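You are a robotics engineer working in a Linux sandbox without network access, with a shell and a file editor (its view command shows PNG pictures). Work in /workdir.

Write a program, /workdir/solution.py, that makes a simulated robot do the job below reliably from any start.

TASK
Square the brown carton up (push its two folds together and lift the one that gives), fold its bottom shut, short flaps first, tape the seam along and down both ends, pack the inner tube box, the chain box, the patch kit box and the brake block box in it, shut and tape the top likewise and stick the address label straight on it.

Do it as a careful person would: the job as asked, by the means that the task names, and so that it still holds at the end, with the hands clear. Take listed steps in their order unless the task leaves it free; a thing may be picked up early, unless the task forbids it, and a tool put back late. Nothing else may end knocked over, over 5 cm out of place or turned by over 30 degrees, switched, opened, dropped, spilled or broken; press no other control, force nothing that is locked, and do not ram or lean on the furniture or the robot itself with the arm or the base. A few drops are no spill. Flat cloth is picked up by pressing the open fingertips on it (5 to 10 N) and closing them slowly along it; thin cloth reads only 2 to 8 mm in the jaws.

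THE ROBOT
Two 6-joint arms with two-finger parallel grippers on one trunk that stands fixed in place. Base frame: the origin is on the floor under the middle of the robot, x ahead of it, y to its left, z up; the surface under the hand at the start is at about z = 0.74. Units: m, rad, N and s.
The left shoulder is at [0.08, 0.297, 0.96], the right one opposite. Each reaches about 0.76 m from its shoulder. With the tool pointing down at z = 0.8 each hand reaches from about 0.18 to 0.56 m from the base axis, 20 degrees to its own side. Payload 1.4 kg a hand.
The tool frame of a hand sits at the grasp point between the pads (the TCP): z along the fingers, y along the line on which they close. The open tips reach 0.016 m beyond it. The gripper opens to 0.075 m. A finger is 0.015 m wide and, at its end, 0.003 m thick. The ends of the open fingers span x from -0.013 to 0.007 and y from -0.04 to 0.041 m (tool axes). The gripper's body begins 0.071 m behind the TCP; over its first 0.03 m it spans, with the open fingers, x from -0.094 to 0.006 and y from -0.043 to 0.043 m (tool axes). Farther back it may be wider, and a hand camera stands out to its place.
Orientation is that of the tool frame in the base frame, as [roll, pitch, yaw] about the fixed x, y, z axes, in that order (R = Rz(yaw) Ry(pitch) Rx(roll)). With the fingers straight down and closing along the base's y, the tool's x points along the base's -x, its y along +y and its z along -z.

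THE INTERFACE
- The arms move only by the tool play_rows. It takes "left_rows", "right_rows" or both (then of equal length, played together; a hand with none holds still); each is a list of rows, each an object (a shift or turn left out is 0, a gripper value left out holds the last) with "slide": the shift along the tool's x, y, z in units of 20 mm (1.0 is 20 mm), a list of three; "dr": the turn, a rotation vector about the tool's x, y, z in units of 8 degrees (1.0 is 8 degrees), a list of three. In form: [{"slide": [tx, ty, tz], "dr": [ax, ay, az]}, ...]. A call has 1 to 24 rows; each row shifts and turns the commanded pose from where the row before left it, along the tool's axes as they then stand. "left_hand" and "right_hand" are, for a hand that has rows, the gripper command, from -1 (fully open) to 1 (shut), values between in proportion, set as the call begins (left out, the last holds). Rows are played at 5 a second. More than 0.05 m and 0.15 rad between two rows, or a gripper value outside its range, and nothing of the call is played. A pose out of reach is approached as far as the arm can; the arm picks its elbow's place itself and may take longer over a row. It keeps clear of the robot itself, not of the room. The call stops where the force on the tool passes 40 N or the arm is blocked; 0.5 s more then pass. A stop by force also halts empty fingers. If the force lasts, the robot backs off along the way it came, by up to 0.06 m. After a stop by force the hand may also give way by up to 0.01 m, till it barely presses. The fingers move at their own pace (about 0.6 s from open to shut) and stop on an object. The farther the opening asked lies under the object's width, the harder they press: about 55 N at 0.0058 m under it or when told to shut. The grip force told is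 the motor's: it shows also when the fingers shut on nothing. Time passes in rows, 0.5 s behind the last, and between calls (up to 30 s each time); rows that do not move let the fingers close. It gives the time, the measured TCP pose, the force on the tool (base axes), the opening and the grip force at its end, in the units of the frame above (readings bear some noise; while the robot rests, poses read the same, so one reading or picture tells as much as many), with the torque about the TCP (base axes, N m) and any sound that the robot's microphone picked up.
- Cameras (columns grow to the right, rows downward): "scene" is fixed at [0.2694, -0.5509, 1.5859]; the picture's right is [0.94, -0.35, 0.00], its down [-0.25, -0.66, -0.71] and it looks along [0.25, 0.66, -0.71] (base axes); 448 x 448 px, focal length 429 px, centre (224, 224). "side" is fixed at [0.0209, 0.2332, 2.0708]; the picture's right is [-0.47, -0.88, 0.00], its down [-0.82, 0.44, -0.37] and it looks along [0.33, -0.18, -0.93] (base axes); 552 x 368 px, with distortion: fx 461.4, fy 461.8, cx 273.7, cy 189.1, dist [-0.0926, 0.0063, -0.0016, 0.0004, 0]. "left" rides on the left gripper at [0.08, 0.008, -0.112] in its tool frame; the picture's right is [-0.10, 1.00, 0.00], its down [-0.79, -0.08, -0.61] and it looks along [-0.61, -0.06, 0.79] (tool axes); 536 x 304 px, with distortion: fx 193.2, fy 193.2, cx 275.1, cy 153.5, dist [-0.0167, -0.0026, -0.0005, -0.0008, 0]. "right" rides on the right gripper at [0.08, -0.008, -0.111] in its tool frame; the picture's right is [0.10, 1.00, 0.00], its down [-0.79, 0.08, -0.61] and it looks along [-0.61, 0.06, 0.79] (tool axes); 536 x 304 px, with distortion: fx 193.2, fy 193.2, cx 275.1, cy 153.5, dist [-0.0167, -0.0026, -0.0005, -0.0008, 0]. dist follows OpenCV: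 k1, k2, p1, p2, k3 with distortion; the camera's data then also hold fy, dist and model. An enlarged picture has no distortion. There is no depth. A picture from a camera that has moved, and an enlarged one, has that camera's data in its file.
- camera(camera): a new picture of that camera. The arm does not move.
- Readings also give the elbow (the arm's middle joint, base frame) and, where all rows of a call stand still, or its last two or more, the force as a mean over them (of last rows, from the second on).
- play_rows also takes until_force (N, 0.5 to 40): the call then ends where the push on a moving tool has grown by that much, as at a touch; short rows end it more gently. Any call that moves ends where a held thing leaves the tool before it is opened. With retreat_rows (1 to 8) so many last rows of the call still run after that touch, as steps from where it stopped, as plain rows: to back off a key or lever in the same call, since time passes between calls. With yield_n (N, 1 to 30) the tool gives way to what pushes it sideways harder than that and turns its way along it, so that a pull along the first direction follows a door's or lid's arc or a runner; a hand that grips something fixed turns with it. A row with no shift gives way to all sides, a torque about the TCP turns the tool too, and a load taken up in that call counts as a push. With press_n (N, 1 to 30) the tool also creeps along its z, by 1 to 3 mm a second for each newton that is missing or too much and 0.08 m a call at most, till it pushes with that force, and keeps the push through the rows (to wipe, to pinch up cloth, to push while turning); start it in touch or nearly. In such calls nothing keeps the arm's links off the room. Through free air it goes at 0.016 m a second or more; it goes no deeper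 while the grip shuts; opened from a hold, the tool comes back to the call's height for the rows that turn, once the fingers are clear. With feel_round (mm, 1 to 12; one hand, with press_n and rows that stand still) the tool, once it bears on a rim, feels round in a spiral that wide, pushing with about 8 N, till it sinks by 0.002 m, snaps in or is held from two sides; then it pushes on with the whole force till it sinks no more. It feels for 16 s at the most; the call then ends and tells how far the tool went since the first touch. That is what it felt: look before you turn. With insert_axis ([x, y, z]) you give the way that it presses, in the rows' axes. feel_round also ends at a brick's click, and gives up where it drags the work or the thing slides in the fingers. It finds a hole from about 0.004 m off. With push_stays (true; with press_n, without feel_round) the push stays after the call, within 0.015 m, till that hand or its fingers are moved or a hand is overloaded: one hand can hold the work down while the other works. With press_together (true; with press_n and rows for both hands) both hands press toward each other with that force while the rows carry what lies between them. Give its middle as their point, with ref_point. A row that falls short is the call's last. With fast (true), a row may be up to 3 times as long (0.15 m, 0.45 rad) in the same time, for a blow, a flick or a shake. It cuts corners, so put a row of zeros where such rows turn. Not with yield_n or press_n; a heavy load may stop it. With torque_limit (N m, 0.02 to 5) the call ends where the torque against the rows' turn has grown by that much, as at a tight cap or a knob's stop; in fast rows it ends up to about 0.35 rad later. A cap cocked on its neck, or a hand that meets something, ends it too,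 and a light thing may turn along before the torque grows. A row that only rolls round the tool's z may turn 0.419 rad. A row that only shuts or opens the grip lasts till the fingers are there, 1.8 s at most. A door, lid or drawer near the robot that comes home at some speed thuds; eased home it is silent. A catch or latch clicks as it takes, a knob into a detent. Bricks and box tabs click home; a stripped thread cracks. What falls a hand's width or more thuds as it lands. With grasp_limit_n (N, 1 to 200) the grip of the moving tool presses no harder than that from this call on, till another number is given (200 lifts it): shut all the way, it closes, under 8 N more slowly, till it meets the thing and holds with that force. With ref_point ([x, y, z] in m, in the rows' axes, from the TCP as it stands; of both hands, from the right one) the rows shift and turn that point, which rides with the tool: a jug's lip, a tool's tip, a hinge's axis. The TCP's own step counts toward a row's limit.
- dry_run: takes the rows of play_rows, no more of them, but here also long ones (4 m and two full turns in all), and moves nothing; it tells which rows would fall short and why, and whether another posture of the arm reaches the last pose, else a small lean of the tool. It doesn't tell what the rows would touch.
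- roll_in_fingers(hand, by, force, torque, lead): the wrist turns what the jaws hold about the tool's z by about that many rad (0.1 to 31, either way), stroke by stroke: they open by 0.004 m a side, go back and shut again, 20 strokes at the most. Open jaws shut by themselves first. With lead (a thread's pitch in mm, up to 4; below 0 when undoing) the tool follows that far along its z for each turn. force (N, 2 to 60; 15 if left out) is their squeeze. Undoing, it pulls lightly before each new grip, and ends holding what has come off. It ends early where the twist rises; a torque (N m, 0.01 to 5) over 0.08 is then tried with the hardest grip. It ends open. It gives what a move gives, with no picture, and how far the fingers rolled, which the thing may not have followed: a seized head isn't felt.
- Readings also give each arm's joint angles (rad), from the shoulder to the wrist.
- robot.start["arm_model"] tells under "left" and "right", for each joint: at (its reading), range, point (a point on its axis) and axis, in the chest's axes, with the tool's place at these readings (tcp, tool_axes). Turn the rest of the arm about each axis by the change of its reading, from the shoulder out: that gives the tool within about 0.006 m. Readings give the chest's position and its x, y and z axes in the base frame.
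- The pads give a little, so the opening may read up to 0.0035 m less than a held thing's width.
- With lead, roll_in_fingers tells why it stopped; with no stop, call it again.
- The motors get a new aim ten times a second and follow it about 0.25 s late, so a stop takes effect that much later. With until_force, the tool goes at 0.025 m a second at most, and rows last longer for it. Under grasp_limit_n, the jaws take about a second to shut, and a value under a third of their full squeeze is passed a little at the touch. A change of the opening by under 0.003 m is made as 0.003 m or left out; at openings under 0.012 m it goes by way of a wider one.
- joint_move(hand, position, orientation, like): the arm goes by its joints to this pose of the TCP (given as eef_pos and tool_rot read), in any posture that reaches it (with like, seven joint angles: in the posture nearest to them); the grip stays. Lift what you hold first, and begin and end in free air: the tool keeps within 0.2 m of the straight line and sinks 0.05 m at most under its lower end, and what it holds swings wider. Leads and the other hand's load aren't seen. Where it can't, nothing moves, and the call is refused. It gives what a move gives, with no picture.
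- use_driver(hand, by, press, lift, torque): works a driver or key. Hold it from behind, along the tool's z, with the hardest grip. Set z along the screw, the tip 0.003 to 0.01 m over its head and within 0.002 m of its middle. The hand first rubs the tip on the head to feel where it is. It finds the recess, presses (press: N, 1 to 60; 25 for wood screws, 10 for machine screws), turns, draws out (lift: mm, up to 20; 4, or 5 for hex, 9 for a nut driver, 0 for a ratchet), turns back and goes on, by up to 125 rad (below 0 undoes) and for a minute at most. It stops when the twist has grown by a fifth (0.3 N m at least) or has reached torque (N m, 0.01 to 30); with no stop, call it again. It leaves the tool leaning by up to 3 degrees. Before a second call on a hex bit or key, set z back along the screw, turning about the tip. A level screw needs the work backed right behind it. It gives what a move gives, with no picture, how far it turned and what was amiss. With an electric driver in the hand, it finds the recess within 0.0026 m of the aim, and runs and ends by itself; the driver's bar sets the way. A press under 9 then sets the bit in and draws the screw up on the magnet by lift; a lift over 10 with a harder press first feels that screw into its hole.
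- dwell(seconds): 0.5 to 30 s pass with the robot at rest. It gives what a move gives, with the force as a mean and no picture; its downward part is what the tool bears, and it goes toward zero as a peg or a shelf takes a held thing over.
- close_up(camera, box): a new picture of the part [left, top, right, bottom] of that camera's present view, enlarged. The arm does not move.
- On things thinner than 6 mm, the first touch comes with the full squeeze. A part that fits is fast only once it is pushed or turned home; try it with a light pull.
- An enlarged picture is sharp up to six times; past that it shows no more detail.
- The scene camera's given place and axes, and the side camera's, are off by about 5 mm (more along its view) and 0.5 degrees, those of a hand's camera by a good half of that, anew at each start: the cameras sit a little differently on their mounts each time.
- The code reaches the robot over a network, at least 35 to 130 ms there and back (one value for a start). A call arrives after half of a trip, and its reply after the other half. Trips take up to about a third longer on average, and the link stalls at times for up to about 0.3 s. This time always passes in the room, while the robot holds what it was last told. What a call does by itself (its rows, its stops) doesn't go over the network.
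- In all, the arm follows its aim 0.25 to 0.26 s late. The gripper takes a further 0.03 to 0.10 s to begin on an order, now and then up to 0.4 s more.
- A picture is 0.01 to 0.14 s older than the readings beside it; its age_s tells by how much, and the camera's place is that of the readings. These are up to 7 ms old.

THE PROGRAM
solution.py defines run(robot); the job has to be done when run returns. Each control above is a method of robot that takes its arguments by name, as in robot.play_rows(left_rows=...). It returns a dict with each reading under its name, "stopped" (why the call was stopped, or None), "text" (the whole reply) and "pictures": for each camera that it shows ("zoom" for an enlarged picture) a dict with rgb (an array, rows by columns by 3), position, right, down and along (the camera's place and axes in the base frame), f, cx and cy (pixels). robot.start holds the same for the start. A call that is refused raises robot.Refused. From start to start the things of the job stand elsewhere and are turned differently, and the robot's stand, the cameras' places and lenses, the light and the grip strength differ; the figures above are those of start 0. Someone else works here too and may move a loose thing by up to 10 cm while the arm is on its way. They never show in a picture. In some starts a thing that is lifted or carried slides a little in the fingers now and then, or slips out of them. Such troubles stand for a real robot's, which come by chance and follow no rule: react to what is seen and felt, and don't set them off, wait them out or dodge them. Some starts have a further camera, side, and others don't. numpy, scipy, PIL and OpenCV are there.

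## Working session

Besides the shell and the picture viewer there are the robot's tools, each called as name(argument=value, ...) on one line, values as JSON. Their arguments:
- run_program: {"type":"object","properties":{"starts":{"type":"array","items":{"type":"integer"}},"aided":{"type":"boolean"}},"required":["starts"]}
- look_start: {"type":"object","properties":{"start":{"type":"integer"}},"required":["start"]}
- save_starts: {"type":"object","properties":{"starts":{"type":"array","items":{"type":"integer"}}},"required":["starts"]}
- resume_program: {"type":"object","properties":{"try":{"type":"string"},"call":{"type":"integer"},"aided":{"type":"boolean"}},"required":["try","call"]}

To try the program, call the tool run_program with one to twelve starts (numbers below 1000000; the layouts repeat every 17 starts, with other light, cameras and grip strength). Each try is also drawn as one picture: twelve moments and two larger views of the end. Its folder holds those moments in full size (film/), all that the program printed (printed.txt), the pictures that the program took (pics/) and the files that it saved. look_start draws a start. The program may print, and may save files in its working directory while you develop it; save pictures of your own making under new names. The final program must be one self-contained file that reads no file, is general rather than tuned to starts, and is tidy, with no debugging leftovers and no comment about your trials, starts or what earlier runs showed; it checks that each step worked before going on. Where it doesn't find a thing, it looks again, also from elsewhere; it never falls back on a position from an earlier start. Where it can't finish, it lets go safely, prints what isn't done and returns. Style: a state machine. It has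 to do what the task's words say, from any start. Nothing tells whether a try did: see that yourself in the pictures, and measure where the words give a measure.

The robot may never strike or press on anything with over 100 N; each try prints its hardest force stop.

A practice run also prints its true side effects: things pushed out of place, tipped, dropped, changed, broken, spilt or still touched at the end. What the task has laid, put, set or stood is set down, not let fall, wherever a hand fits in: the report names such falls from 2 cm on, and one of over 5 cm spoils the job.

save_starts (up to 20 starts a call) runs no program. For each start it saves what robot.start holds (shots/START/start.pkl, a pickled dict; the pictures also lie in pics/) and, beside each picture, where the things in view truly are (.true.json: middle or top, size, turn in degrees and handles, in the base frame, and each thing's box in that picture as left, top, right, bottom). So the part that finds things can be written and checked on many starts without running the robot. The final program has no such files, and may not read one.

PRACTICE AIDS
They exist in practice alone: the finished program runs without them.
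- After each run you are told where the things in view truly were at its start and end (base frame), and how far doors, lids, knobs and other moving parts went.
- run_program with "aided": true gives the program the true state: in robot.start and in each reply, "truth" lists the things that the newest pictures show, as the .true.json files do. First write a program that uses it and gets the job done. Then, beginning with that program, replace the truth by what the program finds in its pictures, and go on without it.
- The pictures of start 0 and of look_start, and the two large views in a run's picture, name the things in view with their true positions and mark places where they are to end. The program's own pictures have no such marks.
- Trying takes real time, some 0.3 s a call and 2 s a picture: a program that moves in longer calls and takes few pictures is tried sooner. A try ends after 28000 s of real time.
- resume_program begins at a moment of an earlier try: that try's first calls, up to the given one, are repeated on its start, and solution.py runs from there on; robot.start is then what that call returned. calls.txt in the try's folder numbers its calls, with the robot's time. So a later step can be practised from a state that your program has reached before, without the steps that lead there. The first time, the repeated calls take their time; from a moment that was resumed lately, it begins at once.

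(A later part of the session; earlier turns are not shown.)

```bash
cd /workdir && ls . src exp tools && wc -l src/* && cat src/00_head.py src/10_arm.py
```

```text
.:
__pycache__
exp
pics
runs
shots
solution.py
src
start0
tools
view

exp:
base0.py
base1.py
calfit.py
calfit2.py
dev.py
e1.py
e10.py
e11.py
e12.py
e13.py
e14.py
e15.py
e16.py
e17.py
e18.py
e19.py
e2.py
e20.py
e21.py
e22.py
e23.py
e24.py
e25.py
e26.py
e27.py
e28.py
e29.py
e3.py
e30.py
e31.py
e32.py
e33.py
e34.py
e4.py
e5.py
e6.py
e7.py
e8.py
e9.py
gunrect.py
lay.py
lib1.py
lib2.py
why.py

src:
00_head.py
10_arm.py
20_things.py
30_plan.py
35_holds.py
40_motion.py
60_steps.py

tools:
last.sh
mk.sh
mock.py
mont.py
res.sh
   76 src/00_head.py
  163 src/10_arm.py
  150 src/20_things.py
  134 src/30_plan.py
  178 src/35_holds.py
  139 src/40_motion.py
  206 src/60_steps.py
 1046 total
"""Squares up, folds, tapes, packs and labels a carton with two soft-jointed arms.

The file has five layers: arm geometry, models of the things on the table, posture
planning and motion, vision, and the state machine that does the job.
"""
from collections import namedtuple

import cv2
import numpy as np
from scipy.optimize import least_squares
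from scipy.spatial.transform import Rotation

DEG = np.pi / 180
TABLE = 0.74
AHEAD, LEFT, UP = np.eye(3)
ZERO = np.zeros(3)
DOWN = np.diag([-1.0, 1.0, -1.0])


class Trouble(Exception):
    """A step did not work out; the state machine decides what to do next."""


def vec(*parts):
    return np.array(parts, float)


def norm(v):
    return np.linalg.norm(v, axis=-1)


def unit(v):
    return v / norm(v)[..., None]


def dot(a, b):
    return np.sum(a * b, axis=-1)


def rotation(vector):
    vector = np.asarray(vector, float)
    return Rotation.from_rotvec(vector.reshape(-1, 3)).as_matrix().reshape(vector.shape + (3,))


def rotation_vector(matrix):
    return Rotation.from_matrix(matrix).as_rotvec()


def turn(axis, degrees):
    return rotation(np.asarray(degrees, float)[..., None] * DEG * axis)


def heading(degrees):
    return turn(UP, degrees) @ AHEAD


def bearing(v):
    return np.arctan2(v[1], v[0]) / DEG


def wrap(degrees, period=360):
    return (degrees + period / 2) % period - period / 2


def axes_from(z, x):
    """The right-handed frame with this z axis and an x axis as near to x as can be."""
    z = unit(z)
    x = unit(x - z * dot(z, x)[..., None])
    return np.stack(np.broadcast_arrays(x, np.cross(z, x), z), -1)


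def grid(*ranges):
    """Every combination of the ranges, as one flat array for each."""
    return [part.ravel() for part in np.meshgrid(*ranges, indexing='ij')]


# ---------------------------------------------------------------- arm geometry

LOWER = vec(-2.58, -1.536, 0.035, -1.536, -1.536, -2.059)
UPPER = vec(2.58, 2.059, 3.054, 1.536, 1.536, 2.059)
UPPER_ARM, FOREARM, ELBOW_SET, WRIST_LINK = 0.264, 0.2523, 0.2402, 0.0741
WRIST_TO_TCP = vec(0.044, 0, 0.1662)
STIFFNESS = vec(250, 200, 200, 10, 11, 10)           # of the servos, N m / rad
FRICTION = vec(1.2, 2.0, 2.0, 0.3, 0.2, 0.2)         # N m
SAG = vec(0, 0.0004, 0.0014, 0.006, 0.006, 0)        # give that the motors cannot read, rad / N m
LEAD = vec(0.1, 0.25, 0.2, 0.9, 0.7, 0.7) * DEG      # command ahead of a moving joint, for friction
OPEN = 0.075
TIP = vec(0, 0, 0.016)
TIP_CORNERS = np.array([[x, y, 0.016] for x in (0.006, -0.010) for y in (-0.003, 0.003)])

# Spheres (x, y, z, radius) that fill the hand, in tool axes; a finger's y counts from its pad.
FINGER_SPHERES = np.array([
    [0.002, 0.004, -0.004, 0.005], [-0.022, 0.003, -0.004, 0.005],
    [-0.002, 0.009, -0.024, 0.010], [-0.025, 0.008, -0.024, 0.009], [-0.043, 0.004, -0.024, 0.006],
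    [-0.006, 0.013, -0.044, 0.014], [-0.035, 0.013, -0.044, 0.014], [-0.063, 0.005, -0.044, 0.007],
    [-0.010, 0.018, -0.060, 0.018], [-0.040, 0.018, -0.060, 0.018], [-0.080, 0.008, -0.062, 0.012]])
HAND_SPHERES = np.array(
    [[x, y, -0.086, 0.019] for x in (-0.078, -0.044, -0.01) for y in (-0.026, 0.026)]
    + [[x, 0, -0.116, 0.009] for x in (-0.002, 0.014, 0.03, 0.046, 0.062)]
    + [[-0.044, 0, -0.12, 0.033], [-0.044, 0, -0.16, 0.033], [0.086, 0, -0.12, 0.019]])
LINK_RADII = vec(0.032, 0.032, 0.036, 0.042, 0.035, 0.035, 0.035, 0.05, 0.045)

Chain = namedtuple('Chain', 'position axes joint_axes joint_points')
Aim = namedtuple('Aim', 'point axes at force', defaults=(ZERO, ZERO))
Aim.__doc__ = 'The tool point `at` is to lie at `point`, and push there with `force`.'


class Arm:
    """One arm: its kinematics, how its readings are off, and what it was last told."""

    def __init__(self, name):
        self.name = name
        self.side = 1 if name == 'left' else -1
        self.base = vec(0.06, 0.3 * self.side, 0.96)
        self.offset = np.zeros(6)       # true joint angles less their readings
        self.shift = np.zeros(3)        # true place of the arm less its nominal one
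        self.mount = np.zeros(6)        # shift and turn of the hand camera on its mount
        self.opening = OPEN
        self.cargo = np.zeros((0, 4))   # spheres of what the hand carries, in tool axes
        self.weight = (0.0, ZERO)       # its weight and centre
        self.read = self.sent = self.wanted = self.aim = None
        self.lead = np.zeros(6)
        self.trim = np.zeros(6)

    def chain(self, q):
        """Forward kinematics of the nominal arm, for any stack of joint vectors."""
        q = np.moveaxis(q, -1, 0)[..., None]
        out = np.cos(q[0]) * AHEAD + np.sin(q[0]) * LEFT
        across = np.cross(UP, out)

        def ray(angle):
            return out * np.sin(angle) + UP * np.cos(angle)

        shoulder = self.base + 0.02 * out
        elbow = shoulder + UPPER_ARM * ray(q[1])
        cuff = elbow + FOREARM * ray(q[1] + q[2] - ELBOW_SET)
        link = ray(q[1] + q[2] + q[3])
        wrist = cuff + WRIST_LINK * link
        under = np.cross(across, link)
        z = link * np.cos(q[4]) + across * np.sin(q[4])
        x = under * np.cos(q[5]) + np.cross(z, under) * np.sin(q[5])
        axes = np.stack([x, np.cross(z, x), z], -1)
        return Chain(wrist + axes @ WRIST_TO_TCP, axes,
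                     np.stack([UP + 0 * out, across, across, across, -under, z], -2),
                     np.stack([self.base + 0 * out, shoulder, elbow, cuff, wrist, wrist], -2))

    def joints(self, position, axes):
        """Inverse kinematics of the nominal arm; out of reach, the elbow comes out straight."""
        reach = position - axes @ WRIST_TO_TCP - self.base
        out = unit(reach * vec(1, 1, 0))
        across = np.cross(UP, out)
        x, z = axes[..., 0], axes[..., 2]
        pitch = (np.arctan2(dot(z, out), z[..., 2]) + 0.5) % (2 * np.pi) - 0.5
        link = out * np.sin(pitch)[..., None] + UP * np.cos(pitch)[..., None]
        under = np.cross(across, link)
        cuff = reach - WRIST_LINK * link
        far, high = dot(cuff, out) - 0.02, cuff[..., 2]
        bend = np.arccos(np.clip(
            (far ** 2 + high ** 2 - UPPER_ARM ** 2 - FOREARM ** 2) / (2 * UPPER_ARM * FOREARM), -1, 1))
        shoulder = np.arctan2(far, high) - np.arctan2(FOREARM * np.sin(bend), UPPER_ARM + FOREARM * np.cos(bend))
        return np.stack([np.arctan2(out[..., 1], out[..., 0]), shoulder, bend + ELBOW_SET,
                         pitch - shoulder - bend - ELBOW_SET, np.arcsin(np.clip(dot(z, across), -1, 1)),
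                         np.arctan2(dot(np.cross(under, x), z), dot(under, x))], -1)

    def weight_torque(self, q):
        """The torque of the arm's own weight on each joint."""
        chain = self.chain(q)
        _, shoulder, elbow, cuff, wrist, _ = np.moveaxis(chain.joint_points, -2, 0)
        z = chain.axes[..., 2]
        centres = np.stack([shoulder, (shoulder + elbow) / 2, (elbow + cuff) / 2,
                            wrist + 0.05 * chain.joint_axes[..., 4, :], wrist + 0.03 * z, wrist + 0.09 * z], -2)
        beyond = np.triu(np.ones((6, 6))) * vec(0, 1.47, 0.98, 0.47, 0.35, 0.6) * 9.81
        moment = beyond @ centres - beyond.sum(1)[:, None] * chain.joint_points
        return dot(chain.joint_axes, np.cross(UP, moment))

    def true_joints(self, reading):
        return reading + self.offset + SAG * self.weight_torque(reading)

    def reading_for(self, q):
        return q - self.offset - SAG * self.weight_torque(q)

    def solve(self, aim):
        return self.joints(aim.point - dot(aim.axes, aim.at[..., None, :]) - self.shift, aim.axes)

    def aim_of(self, q, at=ZERO):
        chain = self.chain(q)
        return Aim(chain.position + self.shift + chain.axes @ at, chain.axes, at)

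    def measured(self, at=ZERO):
        """Where a tool point truly is now."""
        return self.aim_of(self.true_joints(self.read), at)

    def levers(self, q, at):
        """Rows: how a tool point moves with each joint; also the torque of a push there."""
        chain = self.chain(q)
        point = chain.position + dot(chain.axes, at[..., None, :])
        return np.cross(chain.joint_axes, point[..., None, :] - chain.joint_points)

    def load_torque(self, q):
        return self.levers(q, self.weight[1]) @ (self.weight[0] * UP)

    def command_for(self, aim):
        """The joint command under which the servos hold this aim, its push and the load."""
        q = self.solve(aim)
        torque = dot(self.levers(q, aim.at), aim.force[..., None, :]) + self.load_torque(q)
        return self.reading_for(q) + torque * (1 / STIFFNESS + SAG)

    def push(self, at=TIP):
        """The force with which a tool point pushes, from how far the joints trail their command."""
        q = self.true_joints(self.read)
        torque = STIFFNESS * (self.sent - self.read) - self.load_torque(q)
        return np.linalg.lstsq(self.levers(q, at) / FRICTION[:, None], torque / FRICTION, rcond=None)[0]

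    def load(self, hold, spheres, weight, balance=ZERO):
        """Note a thing in the hand; the hold, its spheres and its point of balance are in the thing's frame."""
        self.cargo = np.c_[(spheres[:, :3] - hold.point) @ hold.axes + hold.at, spheres[:, 3]]
        self.weight = (weight, (balance - hold.point) @ hold.axes + hold.at)

    def unload(self):
        self.cargo, self.weight = np.zeros((0, 4)), (0.0, ZERO)

    def spheres(self, q, opening=None):
        """Centres and radii of spheres that fill the arm, the hand and its cargo."""
        gap = vec(0, (self.opening if opening is None else opening) / 2, 0, 0)
        hand = np.vstack([FINGER_SPHERES + gap, (FINGER_SPHERES + gap) * vec(1, -1, 1, 1), HAND_SPHERES, self.cargo])
        chain = self.chain(q)
        _, shoulder, elbow, cuff, wrist, _ = np.moveaxis(chain.joint_points, -2, 0)
        motor = chain.joint_axes[..., 4, :]
        links = [wrist + 0.035 * motor, wrist + 0.062 * motor, (wrist + cuff) / 2 + 0.03 * motor]
        links += [cuff + (elbow - cuff) * part for part in (0, 0.25, 0.5, 0.75, 1)] + [(shoulder + elbow) / 2]
        centres = chain.position[..., None, :] + hand[:, :3] @ np.swapaxes(chain.axes, -1, -2)
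        return np.concatenate([centres, np.stack(links, -2)], -2) + self.shift, np.r_[hand[:, 3], LINK_RADII]


def joint_slack(command):
    """How far a joint command stays from the nearest stop or from a straight elbow."""
    return np.minimum(np.minimum(command - LOWER, UPPER - command).min(-1), command[..., 2] - ELBOW_SET - 0.2)
```

```bash
cd /workdir && cat src/20_things.py src/30_plan.py
```

```text
# ---------------------------------------------------------------- the things on the table

Block = namedtuple('Block', 'centre axes half margin', defaults=(0.0,))

BOARD = 0.0035                  # thickness of the card
LENGTH, WIDTH = 0.22, 0.16      # of the carton, inside
FLAP = 0.0795
SHORT_SIDES, LONG_SIDES = (0, 2), (1, 3)
TOP, BOTTOM = 1, -1


class Carton:
    """Four walls hinged into a tube, with a flap at both ends of each.

    Its x axis runs along the long walls and its z axis from bottom to top. The sides are
    numbered round z from the short wall at +x. The corner angle is 0 when flat, 90 when square.
    """

    def __init__(self, centre, axes, corner, flaps=None):
        self.centre, self.axes, self.corner = centre, axes, corner
        self.flaps = dict(flaps or {(side, end): 0.0 for side in range(4) for end in (TOP, BOTTOM)})

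    def changed(self, centre=None, axes=None, corner=None, flaps=()):
        return Carton(self.centre if centre is None else centre, self.axes if axes is None else axes,
                      self.corner if corner is None else corner, {**self.flaps, **dict(flaps)})

    def wall(self, side):
        """A wall as a block whose x axis points outward and whose z axis points to the top."""
        slant = heading(180 - self.corner)
        if side in SHORT_SIDES:
            middle, out, half = LENGTH / 2 * AHEAD, np.cross(slant, UP), vec(BOARD / 2, WIDTH / 2, 0.047)
        else:
            middle, out, half = WIDTH / 2 * slant, LEFT, vec(BOARD / 2, LENGTH / 2, 0.0507)
        sign = 1 if side < 2 else -1
        return Block(self.centre + sign * self.axes @ (middle + BOARD / 2 * out),
                     self.axes @ axes_from(UP, sign * out), half)

    def hinge(self, side, end):
        wall = self.wall(side)
        return wall.centre + end * wall.half[2] * wall.axes[:, 2]

    def flap(self, side, end, angle=None):
        """A flap as a block whose x axis points out of its outer face and whose z axis to its free edge."""
        wall = self.wall(side)
        axes = axes_from(end * wall.axes[:, 2], wall.axes[:, 0])
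        axes = axes @ turn(LEFT, -(self.flaps[side, end] if angle is None else angle))
        return Block(self.hinge(side, end) + (FLAP / 2 + 0.001) * axes[:, 2], axes,
                     vec(BOARD / 2, wall.half[1] - 0.002, FLAP / 2))

    def blocks(self):
        return [self.wall(side) for side in range(4)] + [self.flap(*key) for key in self.flaps]

    def corners(self):
        return np.vstack([corners_of(block) for block in self.blocks()])

    def resting(self, gap=0.0):
        """The same carton with its lowest point this far over the table."""
        return self.changed(self.centre + (TABLE + gap - self.corners()[:, 2].min()) * UP)

    def left_side(self):
        """The short side that is nearer to the left arm."""
        return 0 if self.axes[:, 0] @ heading(110) > 0 else 2

    def along(self):
        """The direction of the long walls, toward the left arm."""
        return unit(self.axes[:, 0] * vec(1, 1, 0)) * (1 - self.left_side())

    def upper_end(self):
        """TOP or BOTTOM, or 0 while the carton lies on a wall."""
        return int(round(self.axes[2, 2]))

    def lid(self):
        """The outer face of the upper end once that is shut, with x along the seam."""
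        return Block(self.centre + (0.0507 + BOARD / 2) * UP, axes_from(UP, self.along()),
                     vec(LENGTH / 2 + BOARD, WIDTH / 2 + BOARD, 0))


def corners_of(block):
    return block.centre + (np.stack(grid(*[(-1, 1)] * 3), -1) * block.half) @ block.axes.T


def moved(thing, old, new):
    """A block that has gone along with something as that went from its old pose to its new one."""
    change = new.axes @ old.axes.T
    return thing._replace(centre=new.centre + change @ (thing.centre - old.centre), axes=change @ thing.axes)


def apart(a, b):
    """About how far the edges of a thing lie apart in two of its poses."""
    return norm(a.centre - b.centre) + 0.1 * norm(rotation_vector(a.axes.T @ b.axes))


# The tape gun's frame: x from the handle toward the roller, z along the roller.
GUN_HALF = vec(0.1535, 0.0625, 0.029)
GUN_WEIGHT = 2.2
ROLL, ROLL_RADIUS = vec(0.037, 0.01, 0), 0.053
ROLLER, ROLLER_RADIUS = vec(0.1415, -0.0495, 0), 0.012
HANDLE, HANDLE_HALF = vec(-0.0885, -0.017, 0), vec(0.0645, 0.011, 0.021)
GUN_SPHERES = np.array([[*(ROLL + 0.028 * heading(angle)), 0.027] for angle in range(0, 360, 60)]
                       + [[-0.135, -0.017, 0, 0.02], [-0.1, -0.017, 0, 0.02], [0.11, -0.03, 0, 0.024]])

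BOX_SIZES = {'inner tube box': vec(0.11, 0.052, 0.042), 'chain box': vec(0.088, 0.054, 0.03),
             'patch kit box': vec(0.068, 0.04, 0.024), 'brake block box': vec(0.06, 0.042, 0.03)}

# The label's frame: x along its long side, from the end that stands out of the feeder.
LABEL_HALF, LABEL_HEIGHT = vec(0.057, 0.038, 0), TABLE + 0.075
FEEDER, FEEDER_HALF = vec(0.026, 0, -0.039), vec(0.059, 0.06, 0.036)

LEVEL = np.eye(3)
ORIGIN = Block(ZERO, LEVEL, ZERO)
TABLE_TOP = Block(vec(0.7, 0, TABLE - 0.1), LEVEL, vec(0.7, 1, 0.1), 0.003)
TRUNK = [Block(vec(0.02, 0, 0.825), LEVEL, vec(0.137, 0.45, 0.027), 0.015),
         Block(vec(-0.05, 0, 1.2), LEVEL, vec(0.027, 0.027, 0.5), 0.02)]


def gun_blocks(gun):
    return [Block(gun.centre + gun.axes @ vec(0.065, 0, 0), gun.axes, vec(0.088, 0.062, 0.029), 0.004),
            Block(gun.centre + gun.axes @ HANDLE, gun.axes, HANDLE_HALF, 0.002)]


class World:
    """Where the things on the table were last seen."""

    def __init__(self):
        self.carton = self.gun = self.label = self.feeder = self.table = self.sign = None
        self.boxes = {}
        self.walls = []

    def fixtures(self):
        return TRUNK + self.walls + [block for block in (self.sign, self.feeder) if block]

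    def clutter(self):
        """All obstacles but the table and the carton."""
        return (self.fixtures() + [box._replace(margin=0.004) for box in self.boxes.values()]
                + (gun_blocks(self.gun) if self.gun else []))

    def around(self):
        return [TABLE_TOP] + self.clutter()

    def everything(self):
        return self.around() + (self.carton.blocks() if self.carton else [])

    def has_room_for(self, carton, gap=0.012):
        """Whether the carton would stand firmly on the table and clear of everything else."""
        lattice = np.stack(grid((0,), np.linspace(-1, 1, 9), np.linspace(-1, 1, 4)), -1)
        points = np.vstack([block.centre + (lattice * block.half) @ block.axes.T for block in carton.blocks()])
        return (points[:, 0].min() > self.table.centre[0] - self.table.half[0] - 0.02
                and clearance(points, np.zeros(len(points)), self.clutter()) > gap)


# ---------------------------------------------------------------- posture planning

def clearance(centres, radii, blocks, others=None):
    """The least gap, less each block's margin, from a stack of sphere sets to blocks and other spheres."""
    least = np.full(centres.shape[:-2], 1.0)
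    flat = centres.reshape(-1, 3).astype(np.float32)
    for block in blocks:
        outside = np.abs((flat - np.float32(block.centre)) @ np.float32(block.axes)) - np.float32(block.half)
        x, y, z = outside.T
        gap = np.sqrt(np.maximum(x, 0) ** 2 + np.maximum(y, 0) ** 2 + np.maximum(z, 0) ** 2)
        gap += np.minimum(np.maximum(np.maximum(x, y), z), 0)
        least = np.minimum(least, (gap.reshape(centres.shape[:-1]) - radii).min(-1) - block.margin)
    if others is not None:
        places, sizes = np.float32(others[0]), np.float32(others[1])
        square = dot(flat, flat)[:, None] - 2 * flat @ places.T + dot(places, places)
        gap = (np.sqrt(np.maximum(square, 0)) - sizes).min(-1)
        least = np.minimum(least, (gap.reshape(centres.shape[:-1]) - radii).min(-1) - ARM_MARGIN)
    return least


def all_attitudes():
    """Tool frames spread over every direction from straight down to a little over level."""
    frames = []
    for lean in range(0, 106, 15):
        count = max(1, round(24 * np.sin(lean * DEG)))
        toward, roll = grid(np.arange(count) * 360 / count, np.arange(0, 360, 20))
        frames.append(turn(UP, toward) @ turn(LEFT, -lean) @ turn(UP, roll) @ DOWN)
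    return np.concatenate(frames)


ARM_MARGIN = 0.012
ATTITUDES = all_attitudes()
UNFIT = 50.0    # a plan that costs this much breaks a joint stop or runs into something

Stage = namedtuple('Stage', 'aims blocks cost others', defaults=(0.0, None))
Stage.__doc__ = 'One waypoint: a stack of aims to choose from, the obstacles then, and a cost for each aim.'


def touch_aims(point, direction, attitudes=ATTITUDES, force=0.0):
    """Aims that put the leading corner of the shut fingertips on a point, pushing along a direction."""
    corner = TIP_CORNERS[np.argmax(direction @ attitudes @ TIP_CORNERS.T, -1)]
    return Aim(point, attitudes, corner, force * direction)


def placed(aims, frame):
    """Aims that are given in a thing's own frame, in the base frame."""
    return Aim(frame.centre + aims.point @ frame.axes.T, frame.axes @ aims.axes, aims.at, aims.force @ frame.axes.T)


def carried(aim, old, new):
    """An aim that has gone along with a thing from its old pose to its new one."""
    return placed(Aim((aim.point - old.centre) @ old.axes, old.axes.T @ aim.axes, aim.at, aim.force @ old.axes), new)


def pick(aims, index):
    count = max(len(aims.axes) if aims.axes.ndim == 3 else 1, len(np.atleast_2d(aims.point)))
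    return Aim(*(np.broadcast_to(part, (count,) + shape)[index]
                 for part, shape in zip(aims, ((3,), (3, 3), (3,), (3,)))))


def posture_costs(arm, stage, opening=None):
    """The joints for each aim of a stage, and a cost that grows near stops and obstacles."""
    q = np.atleast_2d(arm.solve(stage.aims))
    slack = np.atleast_1d(joint_slack(arm.command_for(stage.aims)))
    cost = 15 * np.maximum(0.3 - slack, 0) ** 2 + UNFIT * (slack < 0.03) + stage.cost
    worth = np.argsort(cost)[:max(20, np.sum(cost < UNFIT))]
    gap = np.full(len(q), -0.05)
    gap[worth] = clearance(*arm.spheres(q[worth], opening), stage.blocks, stage.others)
    return q, cost + 4000 * np.maximum(0.015 - gap, 0) ** 2 + UNFIT * (gap < 0)


def choose(arm, stages, opening=None, rigid=False):
    """The cheapest smooth run of aims, one from each stage (if rigid, the same one), and its cost."""
    solved = [posture_costs(arm, stage, opening) for stage in stages]
    if rigid:
        costs = np.array(np.broadcast_arrays(*(cost for _, cost in solved)))
        total = costs.max(0) + costs.mean(0)
        return [pick(stage.aims, total.argmin()) for stage in stages], total.min()
    kept = [np.argsort(cost)[:400] for _, cost in solved]
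    total, came_from = solved[0][1][kept[0]], []
    for i in range(1, len(stages)):
        before, after = solved[i - 1][0][kept[i - 1]], solved[i][0][kept[i]]
        change = dot(before, before)[:, None] - 2 * before @ after.T + dot(after, after)
        options = total[:, None] + 3 * change + 6 * change ** 2
        came_from.append(options.argmin(0))
        total = options.min(0) + solved[i][1][kept[i]]
    route = [total.argmin()]
    for links in came_from[::-1]:
        route.insert(0, links[route[0]])
    return [pick(stage.aims, keep[i]) for stage, keep, i in zip(stages, kept, route)], total.min()


def best_of(plans, what):
    """The cheapest of some (plan, cost) pairs, provided that it can be carried out."""
    plan, cost = min(plans, key=lambda pair: pair[1])
    if cost >= UNFIT:
        raise Trouble(f'no posture serves to {what}')
    return plan


def find_route(arm, start, goal, blocks, others):
    """Joint vectors that lead through free air from one posture to another."""
    def room(q):
        return clearance(*arm.spheres(q), blocks, others)

    def squeeze(a, b):
        """How far the straight way in joint space cuts into the room that it ought to keep."""
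        a, b = np.broadcast_arrays(a, b)
        part = np.linspace(0, 1, 17)
        gaps = room(a[..., None, :] + (b - a)[..., None, :] * part[:, None])
        span = norm(b - a)[..., None]
        needed = np.minimum(0.012, np.minimum(gaps[..., :1] + 0.01 * span * part,
                                              gaps[..., -1:] + 0.01 * span * (1 - part)) - 0.002)
        return np.maximum(needed - gaps, 0).max(-1)

    if squeeze(start, goal) == 0:
        return [goal]
    scale = vec(2, 2, 2, 1, 1, 0.5)
    random = np.random.default_rng(0)
    for spread in (0.35, 0.7, 1.1):
        stops = start + (goal - start) * random.random((500, 1)) + random.normal(0, spread, (500, 6)) / scale
        stops = stops[joint_slack(arm.reading_for(stops)) > 0.1]
        stops = stops[(room(stops) > 0.025) & (stops[:, 1:4].sum(1) > 0.3)]
        stops = stops[np.argsort(norm((stops - start) * scale) + norm((stops - goal) * scale))[:120]]
        from_start, to_goal = squeeze(start, stops) == 0, squeeze(stops, goal) == 0
        if np.any(from_start & to_goal):
            return [stops[from_start & to_goal][0], goal]
        for first in stops[from_start][:12]:
            seconds = stops[to_goal][:25]
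            for second in seconds[squeeze(first, seconds) == 0] if len(seconds) else ():
                return [first, second, goal]
    raise Trouble(f'the {arm.name} arm has no free way')
```

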